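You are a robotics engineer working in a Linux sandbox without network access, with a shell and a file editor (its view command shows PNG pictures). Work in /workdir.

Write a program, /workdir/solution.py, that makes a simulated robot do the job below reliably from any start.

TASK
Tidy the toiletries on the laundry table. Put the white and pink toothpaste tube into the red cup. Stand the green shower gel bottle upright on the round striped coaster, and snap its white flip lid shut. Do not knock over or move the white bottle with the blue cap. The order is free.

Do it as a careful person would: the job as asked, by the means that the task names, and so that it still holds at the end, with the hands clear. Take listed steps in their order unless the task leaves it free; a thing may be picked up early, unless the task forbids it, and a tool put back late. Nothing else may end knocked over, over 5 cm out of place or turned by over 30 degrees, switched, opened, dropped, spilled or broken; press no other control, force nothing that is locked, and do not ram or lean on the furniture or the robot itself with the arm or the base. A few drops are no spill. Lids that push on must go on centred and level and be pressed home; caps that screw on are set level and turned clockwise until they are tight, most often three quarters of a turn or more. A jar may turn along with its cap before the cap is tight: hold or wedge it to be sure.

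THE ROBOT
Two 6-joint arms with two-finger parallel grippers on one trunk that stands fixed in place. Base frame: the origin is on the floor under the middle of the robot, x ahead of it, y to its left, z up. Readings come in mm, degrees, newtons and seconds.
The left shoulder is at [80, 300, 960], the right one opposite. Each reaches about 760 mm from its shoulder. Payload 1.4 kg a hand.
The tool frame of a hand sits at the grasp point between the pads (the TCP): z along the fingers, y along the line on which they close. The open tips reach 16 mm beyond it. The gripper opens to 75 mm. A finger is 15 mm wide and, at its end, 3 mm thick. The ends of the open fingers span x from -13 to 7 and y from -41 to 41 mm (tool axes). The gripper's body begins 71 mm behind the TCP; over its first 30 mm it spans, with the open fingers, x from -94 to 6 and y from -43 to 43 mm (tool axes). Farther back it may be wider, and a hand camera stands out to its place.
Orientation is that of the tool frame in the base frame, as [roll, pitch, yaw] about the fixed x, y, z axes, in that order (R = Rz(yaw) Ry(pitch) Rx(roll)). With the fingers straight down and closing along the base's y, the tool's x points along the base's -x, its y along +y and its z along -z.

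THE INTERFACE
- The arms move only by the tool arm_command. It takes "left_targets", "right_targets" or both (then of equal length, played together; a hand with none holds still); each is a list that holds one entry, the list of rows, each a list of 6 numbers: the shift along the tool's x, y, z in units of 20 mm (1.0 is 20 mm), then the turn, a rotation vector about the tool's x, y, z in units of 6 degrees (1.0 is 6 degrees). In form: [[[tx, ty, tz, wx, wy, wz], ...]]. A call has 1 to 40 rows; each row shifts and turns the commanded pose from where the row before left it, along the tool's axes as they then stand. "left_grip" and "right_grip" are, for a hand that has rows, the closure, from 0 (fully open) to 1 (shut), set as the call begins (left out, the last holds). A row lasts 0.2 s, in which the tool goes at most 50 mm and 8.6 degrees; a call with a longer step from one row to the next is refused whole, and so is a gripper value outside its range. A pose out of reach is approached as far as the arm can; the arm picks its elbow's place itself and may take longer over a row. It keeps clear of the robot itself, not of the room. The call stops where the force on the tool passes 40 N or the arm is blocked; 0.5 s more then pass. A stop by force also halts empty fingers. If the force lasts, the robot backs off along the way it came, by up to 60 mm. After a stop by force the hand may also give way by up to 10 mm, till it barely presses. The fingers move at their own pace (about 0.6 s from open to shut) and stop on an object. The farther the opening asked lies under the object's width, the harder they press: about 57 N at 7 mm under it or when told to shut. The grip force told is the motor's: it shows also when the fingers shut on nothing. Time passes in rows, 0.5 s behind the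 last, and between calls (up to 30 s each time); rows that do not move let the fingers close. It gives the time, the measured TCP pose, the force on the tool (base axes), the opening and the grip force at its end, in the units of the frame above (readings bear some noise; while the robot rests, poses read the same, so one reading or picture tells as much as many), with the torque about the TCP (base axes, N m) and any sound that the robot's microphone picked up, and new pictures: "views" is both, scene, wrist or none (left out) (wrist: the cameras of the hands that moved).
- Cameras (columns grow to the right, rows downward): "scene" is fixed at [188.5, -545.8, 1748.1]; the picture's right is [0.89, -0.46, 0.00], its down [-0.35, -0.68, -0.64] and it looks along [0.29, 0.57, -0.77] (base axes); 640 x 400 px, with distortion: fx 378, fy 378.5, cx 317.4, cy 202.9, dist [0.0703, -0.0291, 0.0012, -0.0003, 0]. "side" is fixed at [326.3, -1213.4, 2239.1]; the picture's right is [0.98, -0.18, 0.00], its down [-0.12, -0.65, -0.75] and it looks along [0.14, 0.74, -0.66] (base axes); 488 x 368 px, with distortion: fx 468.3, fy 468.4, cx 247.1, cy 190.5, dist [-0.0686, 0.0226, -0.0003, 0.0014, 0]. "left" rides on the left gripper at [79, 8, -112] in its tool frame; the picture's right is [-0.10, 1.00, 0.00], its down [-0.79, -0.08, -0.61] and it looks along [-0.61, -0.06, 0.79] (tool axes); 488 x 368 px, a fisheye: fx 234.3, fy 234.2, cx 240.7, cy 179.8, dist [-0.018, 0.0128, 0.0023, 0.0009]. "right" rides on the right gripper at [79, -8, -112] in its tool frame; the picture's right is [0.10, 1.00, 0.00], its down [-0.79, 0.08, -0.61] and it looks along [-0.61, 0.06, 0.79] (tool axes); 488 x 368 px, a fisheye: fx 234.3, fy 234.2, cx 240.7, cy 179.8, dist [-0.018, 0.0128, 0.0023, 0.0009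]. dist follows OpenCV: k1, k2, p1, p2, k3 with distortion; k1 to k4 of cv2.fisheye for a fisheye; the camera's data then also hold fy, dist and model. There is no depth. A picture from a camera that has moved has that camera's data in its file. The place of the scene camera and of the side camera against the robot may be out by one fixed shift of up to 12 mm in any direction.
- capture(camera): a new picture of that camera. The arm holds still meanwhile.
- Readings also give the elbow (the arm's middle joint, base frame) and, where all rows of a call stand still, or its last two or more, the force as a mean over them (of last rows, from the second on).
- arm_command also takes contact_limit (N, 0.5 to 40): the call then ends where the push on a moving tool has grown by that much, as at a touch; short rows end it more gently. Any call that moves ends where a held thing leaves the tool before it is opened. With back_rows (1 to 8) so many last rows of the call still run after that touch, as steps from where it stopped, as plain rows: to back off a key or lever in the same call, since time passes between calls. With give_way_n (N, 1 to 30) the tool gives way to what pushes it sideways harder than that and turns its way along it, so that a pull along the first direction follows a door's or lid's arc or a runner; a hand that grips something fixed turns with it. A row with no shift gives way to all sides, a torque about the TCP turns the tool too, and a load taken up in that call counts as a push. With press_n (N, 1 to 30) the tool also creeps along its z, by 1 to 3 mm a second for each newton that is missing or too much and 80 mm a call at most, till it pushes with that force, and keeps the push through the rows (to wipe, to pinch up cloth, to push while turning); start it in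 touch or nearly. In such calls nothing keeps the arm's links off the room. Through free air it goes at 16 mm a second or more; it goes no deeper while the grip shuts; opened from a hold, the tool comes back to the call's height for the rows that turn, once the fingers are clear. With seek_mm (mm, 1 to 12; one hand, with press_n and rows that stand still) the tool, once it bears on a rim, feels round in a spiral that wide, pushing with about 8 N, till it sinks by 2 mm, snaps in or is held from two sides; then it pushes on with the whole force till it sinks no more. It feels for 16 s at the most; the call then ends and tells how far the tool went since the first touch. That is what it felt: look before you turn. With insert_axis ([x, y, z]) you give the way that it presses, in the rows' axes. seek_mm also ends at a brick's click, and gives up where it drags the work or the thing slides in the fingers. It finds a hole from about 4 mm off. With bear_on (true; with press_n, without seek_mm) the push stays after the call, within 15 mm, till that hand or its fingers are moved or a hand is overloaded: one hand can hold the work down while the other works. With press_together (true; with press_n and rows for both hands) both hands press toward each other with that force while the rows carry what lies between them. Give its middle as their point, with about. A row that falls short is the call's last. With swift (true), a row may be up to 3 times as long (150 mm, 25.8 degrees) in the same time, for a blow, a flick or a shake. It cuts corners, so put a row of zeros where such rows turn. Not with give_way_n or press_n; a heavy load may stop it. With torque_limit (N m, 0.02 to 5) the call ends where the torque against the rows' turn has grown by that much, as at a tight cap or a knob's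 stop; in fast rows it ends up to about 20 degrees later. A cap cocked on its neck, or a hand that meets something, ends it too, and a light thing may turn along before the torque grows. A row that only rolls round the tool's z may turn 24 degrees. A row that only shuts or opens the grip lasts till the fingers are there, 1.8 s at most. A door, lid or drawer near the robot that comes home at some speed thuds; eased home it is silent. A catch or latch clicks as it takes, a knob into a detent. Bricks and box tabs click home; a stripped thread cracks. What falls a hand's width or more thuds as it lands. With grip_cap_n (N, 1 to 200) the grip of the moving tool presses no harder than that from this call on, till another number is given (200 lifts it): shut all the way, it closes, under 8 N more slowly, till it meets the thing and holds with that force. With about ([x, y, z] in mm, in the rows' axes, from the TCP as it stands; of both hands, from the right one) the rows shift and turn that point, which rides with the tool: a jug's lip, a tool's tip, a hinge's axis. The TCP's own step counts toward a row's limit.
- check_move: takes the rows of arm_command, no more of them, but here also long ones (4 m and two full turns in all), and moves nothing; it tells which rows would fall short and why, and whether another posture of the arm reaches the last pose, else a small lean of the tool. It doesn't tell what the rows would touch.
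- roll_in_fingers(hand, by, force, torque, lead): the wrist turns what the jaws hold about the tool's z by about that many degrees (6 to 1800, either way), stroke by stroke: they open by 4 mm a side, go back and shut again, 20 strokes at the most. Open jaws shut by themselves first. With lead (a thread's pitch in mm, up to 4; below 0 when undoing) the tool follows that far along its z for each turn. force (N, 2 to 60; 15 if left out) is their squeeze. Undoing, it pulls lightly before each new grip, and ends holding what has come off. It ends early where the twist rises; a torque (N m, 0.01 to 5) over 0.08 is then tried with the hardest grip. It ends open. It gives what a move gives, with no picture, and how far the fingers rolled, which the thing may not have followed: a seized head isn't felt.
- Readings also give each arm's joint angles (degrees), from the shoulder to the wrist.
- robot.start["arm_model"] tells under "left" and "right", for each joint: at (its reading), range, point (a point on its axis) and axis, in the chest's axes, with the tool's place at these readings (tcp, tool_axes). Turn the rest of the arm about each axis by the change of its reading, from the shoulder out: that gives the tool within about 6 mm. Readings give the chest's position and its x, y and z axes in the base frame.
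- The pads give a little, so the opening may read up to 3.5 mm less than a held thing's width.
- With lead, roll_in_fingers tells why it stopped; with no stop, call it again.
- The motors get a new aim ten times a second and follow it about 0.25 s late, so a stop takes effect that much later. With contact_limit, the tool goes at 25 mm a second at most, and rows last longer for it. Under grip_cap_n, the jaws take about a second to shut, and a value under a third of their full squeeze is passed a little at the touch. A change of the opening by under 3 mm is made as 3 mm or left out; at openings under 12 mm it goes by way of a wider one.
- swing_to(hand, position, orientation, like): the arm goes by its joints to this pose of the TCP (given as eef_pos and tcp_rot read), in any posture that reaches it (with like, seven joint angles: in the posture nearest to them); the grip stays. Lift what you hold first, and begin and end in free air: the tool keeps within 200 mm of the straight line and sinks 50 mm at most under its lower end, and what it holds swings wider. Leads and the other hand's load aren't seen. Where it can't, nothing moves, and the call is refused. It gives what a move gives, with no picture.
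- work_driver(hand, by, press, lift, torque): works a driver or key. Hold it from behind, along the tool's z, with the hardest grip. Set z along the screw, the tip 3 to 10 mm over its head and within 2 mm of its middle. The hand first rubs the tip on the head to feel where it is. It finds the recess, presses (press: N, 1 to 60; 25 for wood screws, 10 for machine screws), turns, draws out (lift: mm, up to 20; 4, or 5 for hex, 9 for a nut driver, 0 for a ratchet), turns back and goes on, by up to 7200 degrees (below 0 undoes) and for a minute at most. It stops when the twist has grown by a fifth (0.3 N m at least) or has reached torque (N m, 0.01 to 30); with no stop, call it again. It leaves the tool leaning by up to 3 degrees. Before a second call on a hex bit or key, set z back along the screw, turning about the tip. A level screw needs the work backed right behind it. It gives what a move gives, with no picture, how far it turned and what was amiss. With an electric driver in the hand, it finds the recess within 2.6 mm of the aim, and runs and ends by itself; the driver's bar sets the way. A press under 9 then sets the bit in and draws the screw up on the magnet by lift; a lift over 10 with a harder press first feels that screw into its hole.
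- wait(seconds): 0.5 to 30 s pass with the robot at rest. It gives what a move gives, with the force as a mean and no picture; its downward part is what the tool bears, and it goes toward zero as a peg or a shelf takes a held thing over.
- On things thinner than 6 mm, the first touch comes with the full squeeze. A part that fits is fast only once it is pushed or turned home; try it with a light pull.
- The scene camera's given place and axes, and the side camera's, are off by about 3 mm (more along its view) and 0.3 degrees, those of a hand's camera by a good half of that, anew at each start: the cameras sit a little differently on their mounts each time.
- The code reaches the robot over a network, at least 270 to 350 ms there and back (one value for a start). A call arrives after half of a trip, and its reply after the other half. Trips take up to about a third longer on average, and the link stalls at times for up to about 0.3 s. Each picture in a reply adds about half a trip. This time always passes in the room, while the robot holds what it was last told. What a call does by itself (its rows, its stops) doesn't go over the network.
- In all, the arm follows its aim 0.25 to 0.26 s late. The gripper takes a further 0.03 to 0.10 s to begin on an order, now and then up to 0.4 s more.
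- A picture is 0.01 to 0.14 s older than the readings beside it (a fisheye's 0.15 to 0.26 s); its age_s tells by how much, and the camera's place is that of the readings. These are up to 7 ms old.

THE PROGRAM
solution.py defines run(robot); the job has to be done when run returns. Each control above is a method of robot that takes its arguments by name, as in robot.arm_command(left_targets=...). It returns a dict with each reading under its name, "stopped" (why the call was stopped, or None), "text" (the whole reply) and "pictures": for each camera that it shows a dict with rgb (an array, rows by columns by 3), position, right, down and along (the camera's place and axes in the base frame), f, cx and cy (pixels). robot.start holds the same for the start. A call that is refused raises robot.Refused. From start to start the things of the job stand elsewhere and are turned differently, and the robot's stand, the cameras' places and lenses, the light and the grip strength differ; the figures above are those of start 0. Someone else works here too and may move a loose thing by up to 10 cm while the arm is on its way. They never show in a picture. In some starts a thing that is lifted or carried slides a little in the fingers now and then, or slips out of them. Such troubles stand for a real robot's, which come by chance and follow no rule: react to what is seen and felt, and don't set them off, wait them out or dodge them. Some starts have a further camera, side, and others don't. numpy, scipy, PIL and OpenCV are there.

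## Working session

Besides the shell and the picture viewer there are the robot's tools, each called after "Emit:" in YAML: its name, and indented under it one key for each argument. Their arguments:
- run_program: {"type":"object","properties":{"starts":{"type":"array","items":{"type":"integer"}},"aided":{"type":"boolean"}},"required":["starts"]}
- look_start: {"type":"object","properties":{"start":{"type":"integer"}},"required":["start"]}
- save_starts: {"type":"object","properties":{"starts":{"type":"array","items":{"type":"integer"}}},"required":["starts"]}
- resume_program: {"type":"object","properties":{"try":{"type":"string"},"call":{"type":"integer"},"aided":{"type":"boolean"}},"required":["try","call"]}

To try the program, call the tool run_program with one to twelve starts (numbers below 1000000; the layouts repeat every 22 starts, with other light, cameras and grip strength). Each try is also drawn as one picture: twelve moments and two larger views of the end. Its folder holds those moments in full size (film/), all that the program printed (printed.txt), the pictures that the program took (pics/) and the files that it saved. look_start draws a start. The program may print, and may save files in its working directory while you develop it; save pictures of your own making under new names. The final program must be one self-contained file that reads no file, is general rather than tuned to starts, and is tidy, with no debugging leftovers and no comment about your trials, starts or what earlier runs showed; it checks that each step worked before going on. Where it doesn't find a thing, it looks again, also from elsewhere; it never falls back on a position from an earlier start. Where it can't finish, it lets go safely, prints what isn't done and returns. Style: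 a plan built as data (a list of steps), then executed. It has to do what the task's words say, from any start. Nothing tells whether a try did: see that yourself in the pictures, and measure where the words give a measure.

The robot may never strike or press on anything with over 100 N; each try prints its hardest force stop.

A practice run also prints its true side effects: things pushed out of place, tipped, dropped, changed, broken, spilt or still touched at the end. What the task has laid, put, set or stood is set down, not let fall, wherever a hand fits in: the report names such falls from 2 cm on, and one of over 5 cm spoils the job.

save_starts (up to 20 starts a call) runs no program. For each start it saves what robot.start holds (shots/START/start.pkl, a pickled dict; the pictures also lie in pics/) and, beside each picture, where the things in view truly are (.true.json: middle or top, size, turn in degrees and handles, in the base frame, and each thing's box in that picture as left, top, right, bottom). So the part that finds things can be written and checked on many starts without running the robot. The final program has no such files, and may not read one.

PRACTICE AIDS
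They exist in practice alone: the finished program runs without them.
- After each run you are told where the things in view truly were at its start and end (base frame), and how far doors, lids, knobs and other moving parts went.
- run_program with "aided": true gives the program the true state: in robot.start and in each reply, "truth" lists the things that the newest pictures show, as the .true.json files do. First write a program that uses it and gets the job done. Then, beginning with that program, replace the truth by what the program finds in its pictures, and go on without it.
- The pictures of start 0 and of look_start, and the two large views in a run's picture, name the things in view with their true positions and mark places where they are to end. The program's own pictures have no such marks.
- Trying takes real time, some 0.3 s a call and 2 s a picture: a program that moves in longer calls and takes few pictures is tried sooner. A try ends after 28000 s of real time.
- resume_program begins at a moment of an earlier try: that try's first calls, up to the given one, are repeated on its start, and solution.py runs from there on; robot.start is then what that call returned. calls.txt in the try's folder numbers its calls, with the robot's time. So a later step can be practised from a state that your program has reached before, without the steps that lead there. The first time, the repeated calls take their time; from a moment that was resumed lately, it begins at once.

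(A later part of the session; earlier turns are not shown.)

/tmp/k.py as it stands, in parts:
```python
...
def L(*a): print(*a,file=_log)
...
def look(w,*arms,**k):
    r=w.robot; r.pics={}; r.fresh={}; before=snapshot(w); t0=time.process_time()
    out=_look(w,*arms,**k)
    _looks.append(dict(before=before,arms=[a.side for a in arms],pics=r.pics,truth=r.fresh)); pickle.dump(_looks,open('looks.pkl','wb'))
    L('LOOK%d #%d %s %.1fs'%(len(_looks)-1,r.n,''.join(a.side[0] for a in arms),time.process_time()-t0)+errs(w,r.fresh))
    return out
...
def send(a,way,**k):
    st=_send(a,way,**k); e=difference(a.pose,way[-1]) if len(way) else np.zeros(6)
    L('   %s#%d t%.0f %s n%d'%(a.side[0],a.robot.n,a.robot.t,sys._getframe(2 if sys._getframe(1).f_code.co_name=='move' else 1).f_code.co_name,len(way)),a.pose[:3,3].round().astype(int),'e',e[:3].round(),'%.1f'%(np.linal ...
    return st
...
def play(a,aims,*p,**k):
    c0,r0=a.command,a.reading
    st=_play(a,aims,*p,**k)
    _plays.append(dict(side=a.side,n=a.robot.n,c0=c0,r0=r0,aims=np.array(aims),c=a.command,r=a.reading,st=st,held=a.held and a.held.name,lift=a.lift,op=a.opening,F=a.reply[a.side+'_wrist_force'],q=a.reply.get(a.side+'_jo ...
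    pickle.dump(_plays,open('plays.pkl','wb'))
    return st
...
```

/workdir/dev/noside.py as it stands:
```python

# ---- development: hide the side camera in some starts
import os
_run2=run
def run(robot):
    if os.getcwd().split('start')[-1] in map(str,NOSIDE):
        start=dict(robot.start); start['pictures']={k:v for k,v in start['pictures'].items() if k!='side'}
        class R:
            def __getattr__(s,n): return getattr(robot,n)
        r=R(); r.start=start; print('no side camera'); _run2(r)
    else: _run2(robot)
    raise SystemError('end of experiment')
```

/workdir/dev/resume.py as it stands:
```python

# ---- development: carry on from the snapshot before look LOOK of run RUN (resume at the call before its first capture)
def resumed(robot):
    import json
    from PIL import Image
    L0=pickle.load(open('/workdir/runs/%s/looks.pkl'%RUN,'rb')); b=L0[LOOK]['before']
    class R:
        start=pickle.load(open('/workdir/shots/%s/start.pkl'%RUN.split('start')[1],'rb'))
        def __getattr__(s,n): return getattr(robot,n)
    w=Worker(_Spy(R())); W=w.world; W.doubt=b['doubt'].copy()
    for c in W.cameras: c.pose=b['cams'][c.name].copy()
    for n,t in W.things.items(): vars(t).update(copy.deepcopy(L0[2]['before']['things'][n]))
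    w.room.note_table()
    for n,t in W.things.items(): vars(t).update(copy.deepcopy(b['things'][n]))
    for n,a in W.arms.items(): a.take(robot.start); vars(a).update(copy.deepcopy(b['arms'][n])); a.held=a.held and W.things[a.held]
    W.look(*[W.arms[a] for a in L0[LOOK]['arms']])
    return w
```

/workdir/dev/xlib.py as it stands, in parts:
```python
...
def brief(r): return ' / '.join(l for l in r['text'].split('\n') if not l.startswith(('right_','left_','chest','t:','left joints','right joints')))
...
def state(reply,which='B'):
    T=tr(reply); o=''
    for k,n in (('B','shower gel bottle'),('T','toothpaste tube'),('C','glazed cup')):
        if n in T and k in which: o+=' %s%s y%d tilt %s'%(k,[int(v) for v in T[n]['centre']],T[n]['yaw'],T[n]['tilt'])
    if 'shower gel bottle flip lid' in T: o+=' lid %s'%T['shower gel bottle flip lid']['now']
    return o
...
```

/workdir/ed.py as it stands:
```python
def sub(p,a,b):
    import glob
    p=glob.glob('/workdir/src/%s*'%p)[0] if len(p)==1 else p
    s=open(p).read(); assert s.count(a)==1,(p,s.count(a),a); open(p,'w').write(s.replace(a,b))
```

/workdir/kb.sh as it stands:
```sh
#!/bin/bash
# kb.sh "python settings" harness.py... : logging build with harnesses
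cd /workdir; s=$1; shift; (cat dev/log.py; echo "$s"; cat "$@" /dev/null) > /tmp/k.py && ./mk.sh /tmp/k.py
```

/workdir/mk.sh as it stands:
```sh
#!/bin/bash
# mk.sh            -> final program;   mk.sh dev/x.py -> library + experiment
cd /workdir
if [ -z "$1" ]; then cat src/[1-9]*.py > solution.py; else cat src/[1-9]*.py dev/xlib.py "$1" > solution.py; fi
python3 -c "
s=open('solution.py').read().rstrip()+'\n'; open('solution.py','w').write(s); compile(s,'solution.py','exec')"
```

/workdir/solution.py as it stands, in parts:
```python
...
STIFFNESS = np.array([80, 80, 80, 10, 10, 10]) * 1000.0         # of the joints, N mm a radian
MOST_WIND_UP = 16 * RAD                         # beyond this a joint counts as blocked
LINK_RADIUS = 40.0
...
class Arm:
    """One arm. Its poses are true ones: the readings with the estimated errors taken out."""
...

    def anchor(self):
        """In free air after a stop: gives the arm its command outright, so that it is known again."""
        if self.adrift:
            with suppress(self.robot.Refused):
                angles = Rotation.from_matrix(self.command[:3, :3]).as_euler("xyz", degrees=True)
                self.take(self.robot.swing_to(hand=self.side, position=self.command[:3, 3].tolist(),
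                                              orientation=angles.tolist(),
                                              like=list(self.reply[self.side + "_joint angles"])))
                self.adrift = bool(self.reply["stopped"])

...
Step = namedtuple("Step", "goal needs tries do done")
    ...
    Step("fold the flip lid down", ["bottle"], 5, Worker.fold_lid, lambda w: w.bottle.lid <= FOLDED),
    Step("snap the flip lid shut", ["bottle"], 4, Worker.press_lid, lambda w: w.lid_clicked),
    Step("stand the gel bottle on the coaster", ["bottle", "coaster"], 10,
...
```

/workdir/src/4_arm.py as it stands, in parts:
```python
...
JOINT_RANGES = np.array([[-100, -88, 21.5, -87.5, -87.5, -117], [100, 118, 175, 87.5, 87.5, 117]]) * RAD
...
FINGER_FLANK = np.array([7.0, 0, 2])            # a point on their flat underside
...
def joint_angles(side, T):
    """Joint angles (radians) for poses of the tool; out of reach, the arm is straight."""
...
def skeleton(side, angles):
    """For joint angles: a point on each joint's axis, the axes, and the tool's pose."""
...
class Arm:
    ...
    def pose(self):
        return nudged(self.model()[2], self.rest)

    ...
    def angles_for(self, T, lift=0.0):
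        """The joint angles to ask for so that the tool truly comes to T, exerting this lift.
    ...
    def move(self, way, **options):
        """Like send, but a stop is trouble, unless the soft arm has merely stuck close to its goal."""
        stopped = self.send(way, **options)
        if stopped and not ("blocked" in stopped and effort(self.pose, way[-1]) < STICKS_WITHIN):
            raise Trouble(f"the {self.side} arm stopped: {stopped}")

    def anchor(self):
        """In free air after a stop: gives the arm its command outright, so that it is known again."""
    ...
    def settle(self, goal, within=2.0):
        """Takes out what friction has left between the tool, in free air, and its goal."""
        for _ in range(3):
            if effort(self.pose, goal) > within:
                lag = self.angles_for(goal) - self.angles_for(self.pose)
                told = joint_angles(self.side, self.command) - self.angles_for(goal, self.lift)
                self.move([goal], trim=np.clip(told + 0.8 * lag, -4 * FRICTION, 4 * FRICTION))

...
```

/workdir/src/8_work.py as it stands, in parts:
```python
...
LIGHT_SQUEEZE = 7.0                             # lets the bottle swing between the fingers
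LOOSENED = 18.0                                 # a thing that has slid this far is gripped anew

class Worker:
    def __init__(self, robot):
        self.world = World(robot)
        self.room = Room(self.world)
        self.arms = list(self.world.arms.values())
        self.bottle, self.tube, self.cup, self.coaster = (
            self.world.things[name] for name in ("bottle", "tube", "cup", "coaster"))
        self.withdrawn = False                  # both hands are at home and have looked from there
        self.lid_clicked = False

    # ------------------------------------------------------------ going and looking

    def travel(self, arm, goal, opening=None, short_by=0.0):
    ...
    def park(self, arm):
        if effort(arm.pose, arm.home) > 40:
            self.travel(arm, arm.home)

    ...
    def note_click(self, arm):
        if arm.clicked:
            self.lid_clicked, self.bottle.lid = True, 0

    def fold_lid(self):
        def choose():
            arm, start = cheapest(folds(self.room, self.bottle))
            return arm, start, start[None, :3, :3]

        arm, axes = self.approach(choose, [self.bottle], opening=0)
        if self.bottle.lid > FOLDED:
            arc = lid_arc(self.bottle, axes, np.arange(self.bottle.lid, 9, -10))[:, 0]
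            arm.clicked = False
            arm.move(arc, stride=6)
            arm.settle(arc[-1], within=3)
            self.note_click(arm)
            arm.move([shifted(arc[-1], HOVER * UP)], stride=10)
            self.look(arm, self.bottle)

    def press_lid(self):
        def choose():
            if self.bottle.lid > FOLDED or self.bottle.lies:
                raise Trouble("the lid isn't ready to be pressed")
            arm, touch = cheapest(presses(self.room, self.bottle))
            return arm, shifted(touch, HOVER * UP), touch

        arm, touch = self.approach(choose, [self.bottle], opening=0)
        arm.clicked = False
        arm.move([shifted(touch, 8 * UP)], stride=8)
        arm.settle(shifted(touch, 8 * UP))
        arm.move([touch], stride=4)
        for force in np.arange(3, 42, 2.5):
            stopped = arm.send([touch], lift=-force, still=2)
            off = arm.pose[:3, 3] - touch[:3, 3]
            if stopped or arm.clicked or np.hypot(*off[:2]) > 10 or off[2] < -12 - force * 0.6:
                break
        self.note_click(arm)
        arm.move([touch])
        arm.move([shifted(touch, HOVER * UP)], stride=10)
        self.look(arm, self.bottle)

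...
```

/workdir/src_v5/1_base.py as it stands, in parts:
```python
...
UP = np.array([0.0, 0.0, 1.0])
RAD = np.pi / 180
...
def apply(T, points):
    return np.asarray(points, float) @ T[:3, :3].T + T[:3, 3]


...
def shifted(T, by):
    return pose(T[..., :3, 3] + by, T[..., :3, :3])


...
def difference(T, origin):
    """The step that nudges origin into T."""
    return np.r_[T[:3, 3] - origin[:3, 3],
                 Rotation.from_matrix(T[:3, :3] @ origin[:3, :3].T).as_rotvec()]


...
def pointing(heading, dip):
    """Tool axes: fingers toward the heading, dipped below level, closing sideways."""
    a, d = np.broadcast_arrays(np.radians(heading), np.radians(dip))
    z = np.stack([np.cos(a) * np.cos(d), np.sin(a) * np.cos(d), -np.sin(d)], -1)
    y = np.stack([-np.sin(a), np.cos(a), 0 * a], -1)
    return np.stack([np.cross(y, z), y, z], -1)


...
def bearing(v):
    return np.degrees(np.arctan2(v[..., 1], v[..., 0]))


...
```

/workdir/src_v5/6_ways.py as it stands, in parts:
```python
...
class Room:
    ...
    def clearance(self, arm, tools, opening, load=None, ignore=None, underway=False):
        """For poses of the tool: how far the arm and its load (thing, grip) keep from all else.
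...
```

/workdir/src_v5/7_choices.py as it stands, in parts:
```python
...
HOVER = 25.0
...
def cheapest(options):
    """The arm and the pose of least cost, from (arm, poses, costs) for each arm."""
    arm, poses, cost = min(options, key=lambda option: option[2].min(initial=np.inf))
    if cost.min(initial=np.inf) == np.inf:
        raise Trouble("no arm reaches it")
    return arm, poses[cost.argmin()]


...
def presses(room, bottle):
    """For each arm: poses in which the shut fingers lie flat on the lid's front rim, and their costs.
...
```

```bash
cd /workdir && cat > dev/x_press.py <<'E'

# ---- development: what stops a hard press?
def tell(tag,arm,touch,st):
    c,r=arm.command,arm.reading; d=difference(c,r); lag=(joint_angles(arm.side,c)-joint_angles(arm.side,r))/RAD
    L(tag,'off',(arm.pose[:3,3]-touch[:3,3]).round(),'far %.0f %.1f'%(np.linalg.norm(d[:3]),np.linalg.norm(d[3:])/RAD),lag.round(1),'Fz',arm.reply[arm.side+'_wrist_force'][2],state(arm.reply),brief(arm.reply)[:150])
def wound(arm,touch,forces):
    return skeleton(arm.side,np.clip(arm.angles_for(np.array([touch]*len(forces)),-np.array(forces,float)[:,None]),*JOINT_RANGES))[2]
def onto(w,arm,touch):
    w.travel(arm,shifted(touch,HOVER*UP),0); arm.settle(shifted(touch,HOVER*UP))
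    arm.move([shifted(touch,8*UP)],stride=8); arm.settle(shifted(touch,8*UP)); arm.move([touch],stride=4)
def off(arm,touch):
    arm.send([touch]); arm.send([shifted(touch,HOVER*UP)],stride=10); arm.anchor()
def run(robot):
    w=resumed(robot); b=w.bottle
    arm,touch=cheapest(presses(w.room,b))
    for peak in (23,30,37,46):
        onto(w,arm,touch)
        arm.send([touch],lift=-7,still=2); st=arm.send([touch],lift=-13,still=2); tell('base',arm,touch,st)
        st=arm.play(wound(arm,touch,[peak,peak,13]),still=2); tell('PULSE %d'%peak,arm,touch,st)
        off(arm,touch); w.world.look(arm)
        if b.lean>10: break
        arm,touch=cheapest(presses(w.room,b))
    b.lid=0
    for a,aside in ((1,-35),(1,-60),(0,60),(0,25)):
        arm=w.arms[a]; w.park(w.arms[1-a])
        axes=pointing(bearing(b.place-arm.base)+aside,3); touch=pose(apply(b.pose,[0,0,184.5])-axes@FINGER_FLANK,axes)
        if w.room.clearance(arm,touch[None],0,ignore=b)[0]<5: L('skip',a,aside); continue
        w.travel(arm,shifted(touch,50*UP),0); w.world.look(arm); touch=pose(apply(b.pose,[0,0,184.5])-axes@FINGER_FLANK,axes)
        onto(w,arm,touch)
        per=np.linalg.norm(np.diff(wound(arm,touch,[0,15])[:,:3,3],axis=0))/15; L('POSTURE',a,aside,'mm/N %.1f'%per)
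        for far in (50,90,110,*range(120,175,5)):
            st=arm.send([touch],lift=-far/per,still=3); tell('F %.1f'%(far/per),arm,touch,st)
            if st: break
        off(arm,touch)
    raise SystemError('end of experiment')
E
./kb.sh "RUN='032_start94'; LOOK=6" dev/resume.py dev/x_press.py; ls shots | tr '\n' ' ' | cut -c1-300
```

```text
0 1 10 11 12 123456 13 14 15 16 17 17234 18 19 2 20 21 22 23 24 25 250007 26 27 28 29 3 30 31 32 33 333333 34 35 36 37 38 39 4 480121 5 5001 555001 6 640987 7 777002 8 888123 9 90210 999001 
```

Emit:
save_starts:
  starts: [94]

```text
shots/94: start.pkl, pics/000_scene.true.json, pics/000_right.true.json, pics/000_left.true.json, pics/000_side.true.json
```

Emit:
resume_program:
  try: "032_start94"
  call: 29
  aided: true

```text
start 94: the program crashed; ended at 257 s after 136 calls; force stops 0; side effects: none; picture: runs/034_start94/film.png
truly, at the start (base frame, mm): toothpaste tube middle [535.0, -263.0, 982.0], turned -77.0 degrees; glazed cup middle [689.0, -247.0, 945.0], turned 2.0 degrees; shower gel bottle middle [554.0, -3.0, 988.0], turned 119.0 degrees; beaded coaster middle [754.0, 161.0, 904.0], turned -171.0 degrees; shower gel bottle flip lid middle [540.0, -11.0, 1097.0], turned to 70.0 degrees (shut 0.0, open 150.0); cream cleaner middle [942.0, 77.0, 1003.0], turned 4.0 degrees; laundry table right drawer middle [566.0, -373.0, 798.0], slid to 0.0 (shut 0.0, open 270.0); laundry table left drawer middle [566.0, 132.0, 798.0], slid to 0.0 (shut 0.0, open 270.0); spray bottle middle [500.0, -640.0, 1035.0], turned -90.0 degrees; spray bottle trigger middle [500.0, -603.0, 1125.0], turned to -0.0 degrees (shut 0.0, open 20.0)
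truly, at the end (base frame, mm): toothpaste tube middle [535.0, -263.0, 982.0], turned -77.0 degrees; glazed cup middle [689.0, -247.0, 945.0], turned 2.0 degrees; shower gel bottle middle [552.0, -4.0, 988.0], turned 119.0 degrees; beaded coaster middle [754.0, 161.0, 904.0], turned -171.0 degrees; shower gel bottle flip lid middle [552.0, -3.0, 1080.0], turned to -0.0 degrees (shut 0.0, open 150.0); cream cleaner middle [942.0, 77.0, 1003.0], turned 4.0 degrees; laundry table left drawer middle [566.0, 132.0, 798.0], slid to 0.0 (shut 0.0, open 270.0); cream cleaner flip lid middle [942.0, 77.0, 1110.0], turned to -0.0 degrees (shut 0.0, open 150.0); spray bottle trigger middle [500.0, -603.0, 1125.0], turned to -0.0 degrees (shut 0.0, open 20.0)
truly, parts that move: shower gel bottle flip lid turns from 0 (shut) to 150 (open) degrees: 70 at the start, -0 to 70 on the way, -0 at the end; laundry table right drawer slides from 0 (shut) to 270 (open) mm: 0 at the start, 0 to 0 on the way, 0 at the end; laundry table left drawer slides from 0 (shut) to 270 (open) mm: 0 at the start, 0 to 0 on the way, 0 at the end; spray bottle trigger turns from 0 (shut) to 20 (open) degrees: -0 at the start, -0 to -0 on the way, -0 at the end; fuse box main breaker turns from -28 (shut) to 28 (open) degrees: 28 at the start, 28 to 28 on the way, 28 at the end; fuse box cover turns from 0 (shut) to 100 (open) degrees: -0 at the start, -0 to -0 on the way, -0 at the end; cream cleaner flip lid turns from 0 (shut) to 150 (open) degrees: -0 at the start, -0 to -0 on the way, -0 at the end
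Traceback (most recent call last):
  File "solution.py", line 1735, in run
    raise SystemError('end of experiment')
SystemError: end of experiment
```

```bash
cd /workdir; d=$(ls -d runs/033*); grep -E "^(base|PULSE|F |POST|skip)" $d/log.txt | sed 's/stops so far//; s/the commanded pose.*//; s/ tilt / t/' | cut -c1-215
```

```text
ls: cannot access 'runs/033*': No such file or directory
grep: /log.txt: No such file or directory
```

```bash
cd /workdir; ls runs | tail -3; grep -E "^(base|PULSE|F |POST|skip)" runs/034_start94/log.txt | sed 's/stops so far//; s/the commanded pose.*//; s/ tilt / t/' | cut -c1-215
```

```text
032_start96
032_start97
034_start94
base off [ 1.  1. -0.] far 92 17.0 [-0.1  5.4  3.9  7.  -3.4  0.4] Fz 12.2  B[554, -3, 988] y119 t0 lid 4.0 
PULSE 23 off [ 2.  1. -3.] far 84 16.2 [-0.   4.7  3.4  7.6 -3.5  0. ] Fz 12.7  B[554, -3, 988] y119 t0 lid -0.0 heard: click
base off [-2. -0. -2.] far 79 16.2 [ 0.   5.1  3.2  8.3  0.7 -0.4] Fz 12.2  B[554, -3, 988] y119 t0 lid -0.0 
PULSE 30 off [-2. -1.  1.] far 0 0.0 [ 0. -0.  0. -0. -0. -0.] Fz 1.1  B[553, -3, 988] y120 t1 lid -0.0 : 1 / stopped in row 6 (right hand): the arm was blocked (hand on something outside); 
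base off [-1. -1. -3.] far 79 15.7 [0.  5.1 4.  5.5 0.5 1.1] Fz 12.7  B[554, -3, 988] y119 t0 lid -0.0 : 1
PULSE 37 off [-6. -3.  0.] far 0 0.0 [-0. -0.  0. -0. -0.  0.] Fz 1.5  B[555, -2, 988] y120 t1 lid -0.0 : 2 / stopped in row 6 (right hand): the arm was blocked (hand on something outside); 
base off [-2. -0. -3.] far 79 15.9 [-0.   5.2  2.9  8.3  0.6 -0.5] Fz 12.1  B[554, -3, 988] y120 t0 lid -0.0 : 2
PULSE 46 off [-14.  -5.   2.] far 0 0.0 [ 0. -0.  0. -0. -0.  0.] Fz 0.2  B[555, 0, 988] y123 t2 lid -0.0 : 3 / stopped in row 5 (right hand): the arm was blocked (hand on something outside); 
POSTURE 1 -35 mm/N 9.3
F 5.4 off [-1.  1.  2.] far 59 11.1 [-0.1  2.6  1.8  6.7  0.4 -0. ] Fz 5.6  B[552, -4, 988] y119 t0 lid -0.0 : 3
F 9.7 off [-1.  1. -1.] far 96 18.6 [-0.   4.3  3.  11.2  0.3 -0.1] Fz 10.1  B[552, -4, 988] y119 t0 lid -0.0 : 3
F 11.8 off [0. 1. 8.] far 0 0.0 [ 0. -0.  0. -0.  0. -0.] Fz 0.7  B[552, -4, 988] y119 t0 lid -0.0 : 4 / stopped in row 5 (right hand): the arm was blocked (hand on something outside); 
POSTURE 1 -60 mm/N 6.5
F 7.7 off [1. 3. 2.] far 57 12.1 [-0.1  3.2  2.3  6.6  1.7  0.1] Fz 8.5  B[552, -4, 988] y119 t0 lid -0.0 : 4
F 13.9 off [ 1.  3. -1.] far 95 19.8 [-0.   5.7  3.6 10.3  2.8 -0. ] Fz 14.9  B[552, -4, 988] y119 t0 lid -0.0 : 4
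F 17.0 off [ 1.  3. -2.] far 113 23.8 [-0.1  7.   3.6 13.7  3.   0.7] Fz 17.0  B[552, -4, 988] y119 t0 lid -0.0 : 4
F 18.6 off [ 1.  4. -2.] far 119 24.4 [-0.1  7.2  4.7 12.1  3.1 -0.1] Fz 18.4  B[552, -4, 988] y119 t0 lid -0.0 : 4
F 19.3 off [ 1.  3. -4.] far 122 25.5 [-0.1  7.5  4.5 13.4  3.   0.1] Fz 18.9  B[552, -4, 988] y119 t0 lid -0.0 : 4
F 20.1 off [ 1.  4. -3.] far 127 26.0 [-0.1  7.8  4.7 13.8  3.3  0.5] Fz 19.1  B[552, -4, 988] y119 t0 lid -0.0 : 4
F 20.9 off [ 1.  4. -4.] far 131 26.8 [-0.1  7.9  5.3 13.5  3.4  0.1] Fz 19.4  B[552, -4, 988] y119 t0 lid -0.0 : 4
F 21.7 off [2. 3. 5.] far 0 0.0 [-0. -0.  0. -0.  0.  0.] Fz 1.1  B[552, -4, 988] y119 t0 lid -0.0 : 5 / stopped in row 4 (right hand): the arm was blocked (hand on something outside); 
POSTURE 0 60 mm/N 6.8
F 7.4 off [ 2. -1. -0.] far 56 11.5 [-0.1  3.3  1.7  6.8 -1.3 -0.4] Fz 8.5  B[552, -4, 988] y119 t0 lid -0.0 : 5
F 13.3 off [ 1. -1. -2.] far 94 18.7 [-0.1  5.3  3.4 10.4 -2.7 -0.8] Fz 14.3  B[552, -4, 988] y119 t0 lid -0.0 : 5
F 16.2 off [ 1. -2. -3.] far 113 22.4 [-0.   6.4  4.8 10.4 -3.2  0.4] Fz 15.7  B[552, -4, 988] y119 t0 lid -0.0 : 5
F 17.7 off [ 1. -0. -4.] far 120 24.5 [-0.   7.   4.5 13.1 -3.3 -0.3] Fz 18.5  B[552, -4, 988] y119 t0 lid -0.0 : 5
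F 18.5 off [ 1. -1. -3.] far 120 24.0 [-0.1  7.   4.5 12.6 -3.6 -0.4] Fz 16.5  B[552, -4, 988] y119 t0 lid -0.0 : 5
F 19.2 off [1. 1. 4.] far 0 0.0 [ 0. -0.  0. -0. -0. -0.] Fz 1.9  B[552, -4, 988] y119 t0 lid -0.0 : 6 / stopped in row 4 (left hand): the arm was blocked (hand on something outside); 
POSTURE 0 25 mm/N 11.0
F 4.6 off [-1. -1. -1.] far 56 9.7 [ 0.1  2.2  1.8  5.7 -0.3 -0. ] Fz 5.8  B[552, -4, 988] y119 t0 lid -0.0 : 6
F 8.2 off [ 1. -1.  7.] far 0 0.0 [ 0. -0.  0. -0. -0.  0.] Fz 0.5  B[552, -4, 988] y119 t0 lid -0.0 : 7 / stopped in row 5 (left hand): the arm was blocked (hand on something outside); 
```

```bash
cd /workdir && export OPENBLAS_NUM_THREADS=1 && python3 - <<'E'
from ed import sub
sub('4','''    def anchor(self):
''','''    def shove(self, T, force):
        """Pushes down at T for a moment, harder than the arm will for long."""
        peak = skeleton(self.side, np.clip(self.angles_for(T, -force), *JOINT_RANGES))[2]
        self.play([peak, peak, self.command], still=2)

    def anchor(self):
''')
sub('4',"MOST_WIND_UP = 16 * RAD                         # beyond this a joint counts as blocked","MOST_WIND_UP = 16 * RAD                         # about the most that a joint keeps up for long")
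sub('8','''LOOSENED = 18.0 ''','''SHOVES = (26.0, 30.0, 34.0, 38.0)               # for a lid that a steady press hasn't shut
LOOSENED = 18.0 ''')
sub('8','''        self.lid_clicked = False

''','''        self.lid_clicked = False
        self.shoves = iter((None, *SHOVES))

''')
sub('8','''        for force in np.arange(3, 42, 2.5):
''','''        shove = next(self.shoves, SHOVES[-1])
        for force in np.arange(3, 12 if shove else 36, 2.5):
''')
sub('8','''                break
        self.note_click(arm)
''','''                break
        else:
            if shove:
                arm.shove(touch, shove)
        self.note_click(arm)
''')
sub('9','''Step("snap the flip lid shut", ["bottle"], 4,''','''Step("snap the flip lid shut", ["bottle"], 6,''')
E
sed -n '/def press_lid/,/def grasp/p' src/8_work.py
cat > dev/shove.py <<'E'

# ---- development: begin with the n-th shove in some starts
import os
_init=Worker.__init__
def init(w,robot):
    _init(w,robot)
    for _ in range(SHOVE.get(int(os.getcwd().split('start')[-1]),0)): next(w.shoves)
Worker.__init__=init
_shove=Arm.shove
def shove(a,T,f):
    _shove(a,T,f); L('   SHOVE',f,'off',(a.pose[:3,3]-T[:3,3]).round(),state(a.reply),brief(a.reply)[:120])
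Arm.shove=shove
E
./kb.sh "NOSIDE=(129,131); SHOVE={85:1,88:1,96:2,107:3,109:2,111:4}" dev/shove.py dev/noside.py; tail -2 solution.py
```

```text
    def press_lid(self):
        def choose():
            if self.bottle.lid > FOLDED or self.bottle.lies:
                raise Trouble("the lid isn't ready to be pressed")
            arm, touch = cheapest(presses(self.room, self.bottle))
            return arm, shifted(touch, HOVER * UP), touch

        arm, touch = self.approach(choose, [self.bottle], opening=0)
        arm.clicked = False
        arm.move([shifted(touch, 8 * UP)], stride=8)
        arm.settle(shifted(touch, 8 * UP))
        arm.move([touch], stride=4)
        shove = next(self.shoves, SHOVES[-1])
        for force in np.arange(3, 12 if shove else 36, 2.5):
            stopped = arm.send([touch], lift=-force, still=2)
            off = arm.pose[:3, 3] - touch[:3, 3]
            if stopped or arm.clicked or np.hypot(*off[:2]) > 10 or off[2] < -12 - force * 0.6:
                break
        else:
            if shove:
                arm.shove(touch, shove)
        self.note_click(arm)
        arm.move([touch])
        arm.move([shifted(touch, HOVER * UP)], stride=10)
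        self.look(arm, self.bottle)

    # ------------------------------------------------------------ carrying

    def grasp(self, arm, thing, grasp, squeeze):
    else: _run2(robot)
    raise SystemError('end of experiment')
```

Emit:
run_program:
  starts: [85,88,96,107,109,111,129,131]
  aided: true

```text
start 85: the program crashed; ended at 471 s after 281 calls; force stops 0; side effects: none; picture: runs/035_start85/film.png
truly, at the start (base frame, mm): toothpaste tube middle [561.0, -277.0, 982.0], turned 36.0 degrees; glazed cup middle [778.0, -106.0, 945.0], turned 6.0 degrees; shower gel bottle middle [512.0, 50.0, 988.0], turned 125.0 degrees; beaded coaster middle [690.0, 243.0, 904.0], turned -144.0 degrees; shower gel bottle flip lid middle [499.0, 41.0, 1097.0], turned to 70.0 degrees (shut 0.0, open 150.0); cream cleaner middle [876.0, 127.0, 1003.0], turned 101.0 degrees; laundry table right drawer middle [566.0, -273.0, 798.0], slid to 0.0 (shut 0.0, open 270.0); laundry table left drawer middle [566.0, 232.0, 798.0], slid to 0.0 (shut 0.0, open 270.0); spray bottle middle [500.0, -540.0, 1035.0], turned -90.0 degrees; spray bottle trigger middle [500.0, -503.0, 1125.0], turned to -0.0 degrees (shut 0.0, open 20.0)
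truly, at the end (base frame, mm): toothpaste tube middle [787.0, -105.0, 988.0], turned -145.0 degrees; glazed cup middle [778.0, -106.0, 945.0], turned 6.0 degrees; shower gel bottle middle [692.0, 243.0, 996.0], turned 105.0 degrees; beaded coaster middle [690.0, 243.0, 904.0], turned -144.0 degrees; shower gel bottle flip lid middle [692.0, 243.0, 1088.0], turned to -0.0 degrees (shut 0.0, open 150.0); cream cleaner middle [876.0, 127.0, 1003.0], turned 101.0 degrees; spray bottle trigger middle [500.0, -503.0, 1125.0], turned to -0.0 degrees (shut 0.0, open 20.0); spray bottle middle [500.0, -540.0, 1035.0], turned -90.0 degrees; fuse box main breaker middle [364.0, 550.0, 1381.0], turned to 28.0 degrees (shut -28.0, open 28.0); fuse box cover middle [480.0, 534.0, 1357.0], turned to -0.0 degrees (shut 0.0, open 100.0)
truly, parts that move: shower gel bottle flip lid turns from 0 (shut) to 150 (open) degrees: 70 at the start, -0 to 70 on the way, -0 at the end; laundry table right drawer slides from 0 (shut) to 270 (open) mm: 0 at the start, 0 to 0 on the way, 0 at the end; laundry table left drawer slides from 0 (shut) to 270 (open) mm: 0 at the start, 0 to 0 on the way, 0 at the end; spray bottle trigger turns from 0 (shut) to 20 (open) degrees: -0 at the start, -0 to -0 on the way, -0 at the end; fuse box cover turns from 0 (shut) to 100 (open) degrees: -0 at the start, -0 to -0 on the way, -0 at the end; fuse box main breaker turns from -28 (shut) to 28 (open) degrees: 28 at the start, 28 to 28 on the way, 28 at the end; cream cleaner flip lid turns from 0 (shut) to 150 (open) degrees: -0 at the start, -0 to -0 on the way, -0 at the end; fuse box oven breaker turns from -28 (shut) to 28 (open) degrees: 28 at the start, 28 to 28 on the way, 28 at the end
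while carrying the tube: the right arm stopped: stopped in row 6 (right hand): the held thing left the tool; the commanded pose is now the measured one
put the toothpaste tube into the cup: the tube has slipped out of the fingers
All done.
Traceback (most recent call last):
  File "solution.py", line 1718, in run
    raise SystemError('end of experiment')
SystemError: end of experiment

start 88: the program crashed; ended at 191 s after 124 calls; force stops 0; side effects: none; picture: runs/035_start88/film.png
truly, at the start (base frame, mm): toothpaste tube middle [511.0, -172.0, 982.0], turned -32.0 degrees; glazed cup middle [665.0, 116.0, 945.0], turned 91.0 degrees; shower gel bottle middle [479.0, 14.0, 988.0], turned 72.0 degrees; beaded coaster middle [568.0, 329.0, 904.0], turned 100.0 degrees; shower gel bottle flip lid middle [464.0, 19.0, 1097.0], turned to 70.0 degrees (shut 0.0, open 150.0); cream cleaner middle [938.0, 197.0, 1003.0], turned 153.0 degrees; laundry table right drawer middle [566.0, -373.0, 798.0], slid to 0.0 (shut 0.0, open 270.0); laundry table left drawer middle [566.0, 132.0, 798.0], slid to 0.0 (shut 0.0, open 270.0); spray bottle middle [500.0, -640.0, 1035.0], turned -90.0 degrees
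truly, at the end (base frame, mm): toothpaste tube middle [663.0, 116.0, 987.0], turned -16.0 degrees; glazed cup middle [665.0, 116.0, 945.0], turned 91.0 degrees; shower gel bottle middle [561.0, 331.0, 996.0], turned 74.0 degrees; beaded coaster middle [568.0, 329.0, 904.0], turned 100.0 degrees; shower gel bottle flip lid middle [562.0, 331.0, 1088.0], turned to -0.0 degrees (shut 0.0, open 150.0); cream cleaner middle [938.0, 197.0, 1003.0], turned 153.0 degrees; fuse box main breaker middle [364.0, 450.0, 1381.0], turned to 28.0 degrees (shut -28.0, open 28.0); fuse box lights breaker middle [390.0, 455.0, 1379.0], turned to 28.0 degrees (shut -28.0, open 28.0); fuse box sockets breaker middle [408.0, 455.0, 1379.0], turned to 28.0 degrees (shut -28.0, open 28.0); fuse box cover middle [480.0, 434.0, 1357.0], turned to -0.0 degrees (shut 0.0, open 100.0); spray bottle trigger middle [500.0, -603.0, 1125.0], turned to -0.0 degrees (shut 0.0, open 20.0)
truly, parts that move: shower gel bottle flip lid turns from 0 (shut) to 150 (open) degrees: 70 at the start, -0 to 70 on the way, -0 at the end; laundry table right drawer slides from 0 (shut) to 270 (open) mm: 0 at the start, 0 to 0 on the way, 0 at the end; laundry table left drawer slides from 0 (shut) to 270 (open) mm: 0 at the start, 0 to 0 on the way, 0 at the end; fuse box cover turns from 0 (shut) to 100 (open) degrees: -0 at the start, -0 to -0 on the way, -0 at the end; fuse box sockets breaker turns from -28 (shut) to 28 (open) degrees: 28 at the start, 28 to 28 on the way, 28 at the end; spray bottle trigger turns from 0 (shut) to 20 (open) degrees: -0 at the start, -0 to -0 on the way, -0 at the end; fuse box main breaker turns from -28 (shut) to 28 (open) degrees: 28 at the start, 28 to 28 on the way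, 28 at the end; fuse box oven breaker turns from -28 (shut) to 28 (open) degrees: 28 at the start, 28 to 28 on the way, 28 at the end
All done.
Traceback (most recent call last):
  File "solution.py", line 1718, in run
    raise SystemError('end of experiment')
SystemError: end of experiment

start 96: the program crashed; ended at 185 s after 121 calls; force stops 0; side effects: none; picture: runs/035_start96/film.png
truly, at the start (base frame, mm): toothpaste tube middle [678.0, -21.0, 982.0], turned -162.0 degrees; glazed cup middle [681.0, 76.0, 945.0], turned 8.0 degrees; shower gel bottle middle [542.0, 308.0, 988.0], turned 85.0 degrees; beaded coaster middle [664.0, 255.0, 904.0], turned -117.0 degrees; shower gel bottle flip lid middle [526.0, 309.0, 1097.0], turned to 70.0 degrees (shut 0.0, open 150.0); cream cleaner middle [915.0, 176.0, 1003.0], turned -47.0 degrees; laundry table right drawer middle [566.0, -323.0, 798.0], slid to 0.0 (shut 0.0, open 270.0); laundry table left drawer middle [566.0, 182.0, 798.0], slid to 0.0 (shut 0.0, open 270.0); spray bottle middle [500.0, -590.0, 1035.0], turned -90.0 degrees; spray bottle trigger middle [500.0, -553.0, 1125.0], turned to -0.0 degrees (shut 0.0, open 20.0)
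truly, at the end (base frame, mm): toothpaste tube middle [679.0, 79.0, 987.0], turned 170.0 degrees; glazed cup middle [681.0, 76.0, 945.0], turned 8.0 degrees; shower gel bottle middle [660.0, 254.0, 996.0], turned 66.0 degrees; beaded coaster middle [664.0, 255.0, 904.0], turned -117.0 degrees; shower gel bottle flip lid middle [661.0, 254.0, 1088.0], turned to -0.0 degrees (shut 0.0, open 150.0); cream cleaner middle [915.0, 176.0, 1003.0], turned -47.0 degrees; fuse box main breaker middle [364.0, 500.0, 1381.0], turned to 28.0 degrees (shut -28.0, open 28.0); fuse box lights breaker middle [390.0, 505.0, 1379.0], turned to 28.0 degrees (shut -28.0, open 28.0); fuse box sockets breaker middle [408.0, 505.0, 1379.0], turned to 28.0 degrees (shut -28.0, open 28.0); spray bottle trigger middle [500.0, -553.0, 1125.0], turned to -0.0 degrees (shut 0.0, open 20.0); fuse box cover middle [480.0, 484.0, 1357.0], turned to -0.0 degrees (shut 0.0, open 100.0)
truly, parts that move: shower gel bottle flip lid turns from 0 (shut) to 150 (open) degrees: 70 at the start, -0 to 70 on the way, -0 at the end; laundry table right drawer slides from 0 (shut) to 270 (open) mm: 0 at the start, 0 to 0 on the way, 0 at the end; laundry table left drawer slides from 0 (shut) to 270 (open) mm: 0 at the start, 0 to 0 on the way, 0 at the end; spray bottle trigger turns from 0 (shut) to 20 (open) degrees: -0 at the start, -0 to -0 on the way, -0 at the end; fuse box main breaker turns from -28 (shut) to 28 (open) degrees: 28 at the start, 28 to 28 on the way, 28 at the end; fuse box lights breaker turns from -28 (shut) to 28 (open) degrees: 28 at the start, 28 to 28 on the way, 28 at the end; fuse box sockets breaker turns from -28 (shut) to 28 (open) degrees: 28 at the start, 28 to 28 on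 the way, 28 at the end; fuse box cover turns from 0 (shut) to 100 (open) degrees: -0 at the start, -0 to -0 on the way, -0 at the end
All done.
Traceback (most recent call last):
  File "solution.py", line 1718, in run
    raise SystemError('end of experiment')
SystemError: end of experiment

start 107: the program crashed; ended at 202 s after 130 calls; force stops 0; side effects: none; picture: runs/035_start107/film.png
truly, at the start (base frame, mm): toothpaste tube middle [561.0, -277.0, 982.0], turned 36.0 degrees; glazed cup middle [778.0, -106.0, 945.0], turned 6.0 degrees; shower gel bottle middle [512.0, 50.0, 988.0], turned 125.0 degrees; beaded coaster middle [690.0, 243.0, 904.0], turned -144.0 degrees; shower gel bottle flip lid middle [499.0, 41.0, 1097.0], turned to 70.0 degrees (shut 0.0, open 150.0); cream cleaner middle [876.0, 127.0, 1003.0], turned 101.0 degrees; laundry table right drawer middle [566.0, -273.0, 798.0], slid to 0.0 (shut 0.0, open 270.0); laundry table left drawer middle [566.0, 232.0, 798.0], slid to 0.0 (shut 0.0, open 270.0); spray bottle middle [500.0, -540.0, 1035.0], turned -90.0 degrees
truly, at the end (base frame, mm): toothpaste tube middle [785.0, -104.0, 987.0], turned 34.0 degrees; glazed cup middle [778.0, -106.0, 945.0], turned 6.0 degrees; shower gel bottle middle [689.0, 246.0, 996.0], turned 106.0 degrees; beaded coaster middle [690.0, 243.0, 904.0], turned -144.0 degrees; shower gel bottle flip lid middle [689.0, 247.0, 1088.0], turned to -0.0 degrees (shut 0.0, open 150.0); cream cleaner middle [876.0, 127.0, 1003.0], turned 101.0 degrees; spray bottle trigger middle [500.0, -503.0, 1125.0], turned to -0.0 degrees (shut 0.0, open 20.0); spray bottle middle [500.0, -540.0, 1035.0], turned -90.0 degrees; fuse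 box main breaker middle [364.0, 550.0, 1381.0], turned to 28.0 degrees (shut -28.0, open 28.0); fuse box cover middle [480.0, 534.0, 1357.0], turned to -0.0 degrees (shut 0.0, open 100.0)
truly, parts that move: shower gel bottle flip lid turns from 0 (shut) to 150 (open) degrees: 70 at the start, -0 to 70 on the way, -0 at the end; laundry table right drawer slides from 0 (shut) to 270 (open) mm: 0 at the start, 0 to 0 on the way, 0 at the end; laundry table left drawer slides from 0 (shut) to 270 (open) mm: 0 at the start, 0 to 0 on the way, 0 at the end; fuse box cover turns from 0 (shut) to 100 (open) degrees: -0 at the start, -0 to -0 on the way, -0 at the end; spray bottle trigger turns from 0 (shut) to 20 (open) degrees: -0 at the start, -0 to -0 on the way, -0 at the end; fuse box main breaker turns from -28 (shut) to 28 (open) degrees: 28 at the start, 28 to 28 on the way, 28 at the end; cream cleaner flip lid turns from 0 (shut) to 150 (open) degrees: -0 at the start, -0 to -0 on the way, -0 at the end; fuse box oven breaker turns from -28 (shut) to 28 (open) degrees: 28 at the start, 28 to 28 on the way, 28 at the end
All done.
Traceback (most recent call last):
  File "solution.py", line 1718, in run
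    raise SystemError('end of experiment')
SystemError: end of experiment

start 109: the program crashed; ended at 196 s after 120 calls; force stops 0; side effects: none; picture: runs/035_start109/film.png
truly, at the start (base frame, mm): toothpaste tube middle [557.0, -318.0, 982.0], turned 168.0 degrees; glazed cup middle [579.0, -71.0, 945.0], turned -59.0 degrees; shower gel bottle middle [373.0, 245.0, 988.0], turned -155.0 degrees; beaded coaster middle [583.0, 338.0, 904.0], turned 90.0 degrees; shower gel bottle flip lid middle [380.0, 230.0, 1097.0], turned to 70.0 degrees (shut 0.0, open 150.0); cream cleaner middle [899.0, 53.0, 1003.0], turned 159.0 degrees; laundry table right drawer middle [516.0, -423.0, 798.0], slid to 0.0 (shut 0.0, open 270.0); laundry table left drawer middle [516.0, 82.0, 798.0], slid to 0.0 (shut 0.0, open 270.0)
truly, at the end (base frame, mm): toothpaste tube middle [582.0, -68.0, 987.0], turned -166.0 degrees; glazed cup middle [579.0, -71.0, 945.0], turned -59.0 degrees; shower gel bottle middle [582.0, 337.0, 996.0], turned -119.0 degrees; beaded coaster middle [583.0, 338.0, 904.0], turned 90.0 degrees; shower gel bottle flip lid middle [582.0, 337.0, 1088.0], turned to -0.0 degrees (shut 0.0, open 150.0); cream cleaner middle [899.0, 53.0, 1003.0], turned 159.0 degrees; fuse box main breaker middle [314.0, 400.0, 1381.0], turned to 28.0 degrees (shut -28.0, open 28.0); fuse box lights breaker middle [340.0, 405.0, 1379.0], turned to 28.0 degrees (shut -28.0, open 28.0); fuse box sockets breaker middle [358.0, 405.0, 1379.0], turned to 28.0 degrees (shut -28.0, open 28.0); fuse box cover middle [430.0, 384.0, 1357.0], turned to -0.0 degrees (shut 0.0, open 100.0); fuse box oven breaker middle [520.0, 405.0, 1379.0],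 turned to 28.0 degrees (shut -28.0, open 28.0)
truly, parts that move: shower gel bottle flip lid turns from 0 (shut) to 150 (open) degrees: 70 at the start, -0 to 70 on the way, -0 at the end; laundry table right drawer slides from 0 (shut) to 270 (open) mm: 0 at the start, 0 to 0 on the way, 0 at the end; laundry table left drawer slides from 0 (shut) to 270 (open) mm: 0 at the start, 0 to 0 on the way, 0 at the end; fuse box main breaker turns from -28 (shut) to 28 (open) degrees: 28 at the start, 28 to 28 on the way, 28 at the end; fuse box lights breaker turns from -28 (shut) to 28 (open) degrees: 28 at the start, 28 to 28 on the way, 28 at the end; fuse box sockets breaker turns from -28 (shut) to 28 (open) degrees: 28 at the start, 28 to 28 on the way, 28 at the end; fuse box cover turns from 0 (shut) to 100 (open) degrees: -0 at the start, -0 to -0 on the way, -0 at the end; spray bottle trigger turns from 0 (shut) to 20 (open) degrees: -0 at the start, -0 to -0 on the way, -0 at the end
All done.
Traceback (most recent call last):
  File "solution.py", line 1718, in run
    raise SystemError('end of experiment')
SystemError: end of experiment

start 111: the program crashed; ended at 192 s after 127 calls; force stops 0; side effects: none; picture: runs/035_start111/film.png
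truly, at the start (base frame, mm): toothpaste tube middle [674.0, -72.0, 982.0], turned 103.0 degrees; glazed cup middle [613.0, 58.0, 945.0], turned -27.0 degrees; shower gel bottle middle [473.0, 77.0, 988.0], turned 48.0 degrees; beaded coaster middle [554.0, 329.0, 904.0], turned 37.0 degrees; shower gel bottle flip lid middle [461.0, 88.0, 1097.0], turned to 70.0 degrees (shut 0.0, open 150.0); cream cleaner middle [813.0, 218.0, 1003.0], turned -25.0 degrees; laundry table right drawer middle [566.0, -423.0, 798.0], slid to 0.0 (shut 0.0, open 270.0); laundry table left drawer middle [566.0, 82.0, 798.0], slid to 0.0 (shut 0.0, open 270.0)
truly, at the end (base frame, mm): toothpaste tube middle [608.0, 58.0, 987.0], turned 48.0 degrees; glazed cup middle [613.0, 58.0, 945.0], turned -27.0 degrees; shower gel bottle middle [553.0, 330.0, 996.0], turned 123.0 degrees; beaded coaster middle [554.0, 329.0, 904.0], turned 37.0 degrees; shower gel bottle flip lid middle [553.0, 330.0, 1088.0], turned to -0.0 degrees (shut 0.0, open 150.0); cream cleaner middle [813.0, 218.0, 1003.0], turned -25.0 degrees; fuse box main breaker middle [364.0, 400.0, 1381.0], turned to 28.0 degrees (shut -28.0, open 28.0); fuse box lights breaker middle [390.0, 405.0, 1379.0], turned to 28.0 degrees (shut -28.0, open 28.0); fuse box sockets breaker middle [408.0, 405.0, 1379.0], turned to 28.0 degrees (shut -28.0, open 28.0); fuse box cover middle [480.0, 384.0, 1357.0], turned to -0.0 degrees (shut 0.0, open 100.0); fuse box oven breaker middle [570.0, 405.0, 1379.0], turned to 28.0 degrees (shut -28.0, open 28.0)
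truly, parts that move: shower gel bottle flip lid turns from 0 (shut) to 150 (open) degrees: 70 at the start, -0 to 70 on the way, -0 at the end; laundry table right drawer slides from 0 (shut) to 270 (open) mm: 0 at the start, 0 to 0 on the way, 0 at the end; laundry table left drawer slides from 0 (shut) to 270 (open) mm: 0 at the start, 0 to 0 on the way, 0 at the end; fuse box cover turns from 0 (shut) to 100 (open) degrees: -0 at the start, -0 to -0 on the way, -0 at the end; fuse box lights breaker turns from -28 (shut) to 28 (open) degrees: 28 at the start, 28 to 28 on the way, 28 at the end; fuse box sockets breaker turns from -28 (shut) to 28 (open) degrees: 28 at the start, 28 to 28 on the way, 28 at the end; fuse box oven breaker turns from -28 (shut) to 28 (open) degrees: 28 at the start, 28 to 28 on the way, 28 at the end; fuse box main breaker turns from -28 (shut) to 28 (open) degrees: 28 at the start, 28 to 28 on the way, 28 at the end
All done.
Traceback (most recent call last):
  File "solution.py", line 1718, in run
    raise SystemError('end of experiment')
SystemError: end of experiment

start 129: the program crashed; ended at 173 s after 105 calls; force stops 0; side effects: none; picture: runs/035_start129/film.png
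truly, at the start (base frame, mm): toothpaste tube middle [561.0, -277.0, 982.0], turned 36.0 degrees; glazed cup middle [778.0, -106.0, 945.0], turned 6.0 degrees; shower gel bottle middle [512.0, 50.0, 988.0], turned 125.0 degrees; beaded coaster middle [690.0, 243.0, 904.0], turned -144.0 degrees; shower gel bottle flip lid middle [499.0, 41.0, 1097.0], turned to 70.0 degrees (shut 0.0, open 150.0); cream cleaner middle [876.0, 127.0, 1003.0], turned 101.0 degrees; laundry table right drawer middle [566.0, -273.0, 798.0], slid to 0.0 (shut 0.0, open 270.0); laundry table left drawer middle [566.0, 232.0, 798.0], slid to 0.0 (shut 0.0, open 270.0); spray bottle middle [500.0, -540.0, 1035.0], turned -90.0 degrees; spray bottle trigger middle [500.0, -503.0, 1125.0], turned to -0.0 degrees (shut 0.0, open 20.0)
truly, at the end (base frame, mm): toothpaste tube middle [786.0, -104.0, 987.0], turned -3.0 degrees; glazed cup middle [778.0, -106.0, 945.0], turned 6.0 degrees; shower gel bottle middle [688.0, 243.0, 996.0], turned 95.0 degrees; beaded coaster middle [690.0, 243.0, 904.0], turned -144.0 degrees; shower gel bottle flip lid middle [688.0, 244.0, 1088.0], turned to -0.0 degrees (shut 0.0, open 150.0); cream cleaner middle [876.0, 127.0, 1003.0], turned 101.0 degrees; spray bottle trigger middle [500.0, -503.0, 1125.0], turned to -0.0 degrees (shut 0.0, open 20.0); spray bottle middle [500.0, -540.0, 1035.0], turned -90.0 degrees; fuse box main breaker middle [364.0, 550.0, 1381.0], turned to 28.0 degrees (shut -28.0, open 28.0); fuse box lights breaker middle [390.0, 555.0, 1379.0], turned to 28.0 degrees (shut -28.0, open 28.0); fuse box sockets breaker middle [408.0, 555.0, 1379.0], turned to 28.0 degrees (shut -28.0, open 28.0); fuse box cover middle [480.0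, 534.0, 1357.0], turned to -0.0 degrees (shut 0.0, open 100.0)
truly, parts that move: shower gel bottle flip lid turns from 0 (shut) to 150 (open) degrees: 70 at the start, -0 to 70 on the way, -0 at the end; laundry table right drawer slides from 0 (shut) to 270 (open) mm: 0 at the start, 0 to 0 on the way, 0 at the end; laundry table left drawer slides from 0 (shut) to 270 (open) mm: 0 at the start, 0 to 0 on the way, 0 at the end; spray bottle trigger turns from 0 (shut) to 20 (open) degrees: -0 at the start, -0 to -0 on the way, -0 at the end; fuse box main breaker turns from -28 (shut) to 28 (open) degrees: 28 at the start, 28 to 28 on the way, 28 at the end; fuse box lights breaker turns from -28 (shut) to 28 (open) degrees: 28 at the start, 28 to 28 on the way, 28 at the end; fuse box sockets breaker turns from -28 (shut) to 28 (open) degrees: 28 at the start, 28 to 28 on the way, 28 at the end; fuse box cover turns from 0 (shut) to 100 (open) degrees: -0 at the start, -0 to -0 on the way, -0 at the end
no side camera
All done.
Traceback (most recent call last):
  File "solution.py", line 1718, in run
    raise SystemError('end of experiment')
SystemError: end of experiment

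start 131: the program crashed; ended at 181 s after 109 calls; force stops 0; side effects: none; picture: runs/035_start131/film.png
truly, at the start (base frame, mm): toothpaste tube middle [557.0, -318.0, 982.0], turned 168.0 degrees; glazed cup middle [579.0, -71.0, 945.0], turned -59.0 degrees; shower gel bottle middle [373.0, 245.0, 988.0], turned -155.0 degrees; beaded coaster middle [583.0, 338.0, 904.0], turned 90.0 degrees; shower gel bottle flip lid middle [380.0, 230.0, 1097.0], turned to 70.0 degrees (shut 0.0, open 150.0); cream cleaner middle [899.0, 53.0, 1003.0], turned 159.0 degrees; laundry table right drawer middle [516.0, -423.0, 798.0], slid to 0.0 (shut 0.0, open 270.0); laundry table left drawer middle [516.0, 82.0, 798.0], slid to 0.0 (shut 0.0, open 270.0)
truly, at the end (base frame, mm): toothpaste tube middle [575.0, -71.0, 987.0], turned -156.0 degrees; glazed cup middle [579.0, -71.0, 945.0], turned -59.0 degrees; shower gel bottle middle [580.0, 335.0, 996.0], turned -129.0 degrees; beaded coaster middle [583.0, 338.0, 904.0], turned 90.0 degrees; shower gel bottle flip lid middle [580.0, 335.0, 1088.0], turned to -0.0 degrees (shut 0.0, open 150.0); cream cleaner middle [899.0, 53.0, 1003.0], turned 159.0 degrees; fuse box main breaker middle [314.0, 400.0, 1381.0], turned to 28.0 degrees (shut -28.0, open 28.0); fuse box lights breaker middle [340.0, 405.0, 1379.0], turned to 28.0 degrees (shut -28.0, open 28.0); fuse box sockets breaker middle [358.0, 405.0, 1379.0], turned to 28.0 degrees (shut -28.0, open 28.0); fuse box cover middle [430.0, 384.0, 1357.0], turned to -0.0 degrees (shut 0.0, open 100.0); fuse box oven breaker middle [520.0, 405.0, 1379.0], turned to 28.0 degrees (shut -28.0, open 28.0); spray bottle trigger middle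 [450.0, -653.0, 1125.0], turned to -0.0 degrees (shut 0.0, open 20.0)
truly, parts that move: shower gel bottle flip lid turns from 0 (shut) to 150 (open) degrees: 70 at the start, -0 to 70 on the way, -0 at the end; laundry table right drawer slides from 0 (shut) to 270 (open) mm: 0 at the start, 0 to 0 on the way, 0 at the end; laundry table left drawer slides from 0 (shut) to 270 (open) mm: 0 at the start, 0 to 0 on the way, 0 at the end; fuse box main breaker turns from -28 (shut) to 28 (open) degrees: 28 at the start, 28 to 28 on the way, 28 at the end; fuse box cover turns from 0 (shut) to 100 (open) degrees: -0 at the start, -0 to -0 on the way, -0 at the end; fuse box sockets breaker turns from -28 (shut) to 28 (open) degrees: 28 at the start, 28 to 28 on the way, 28 at the end; fuse box oven breaker turns from -28 (shut) to 28 (open) degrees: 28 at the start, 28 to 28 on the way, 28 at the end; spray bottle trigger turns from 0 (shut) to 20 (open) degrees: -0 at the start, -0 to -0 on the way, -0 at the end
no side camera
All done.
Traceback (most recent call last):
  File "solution.py", line 1718, in run
    raise SystemError('end of experiment')
SystemError: end of experiment
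```

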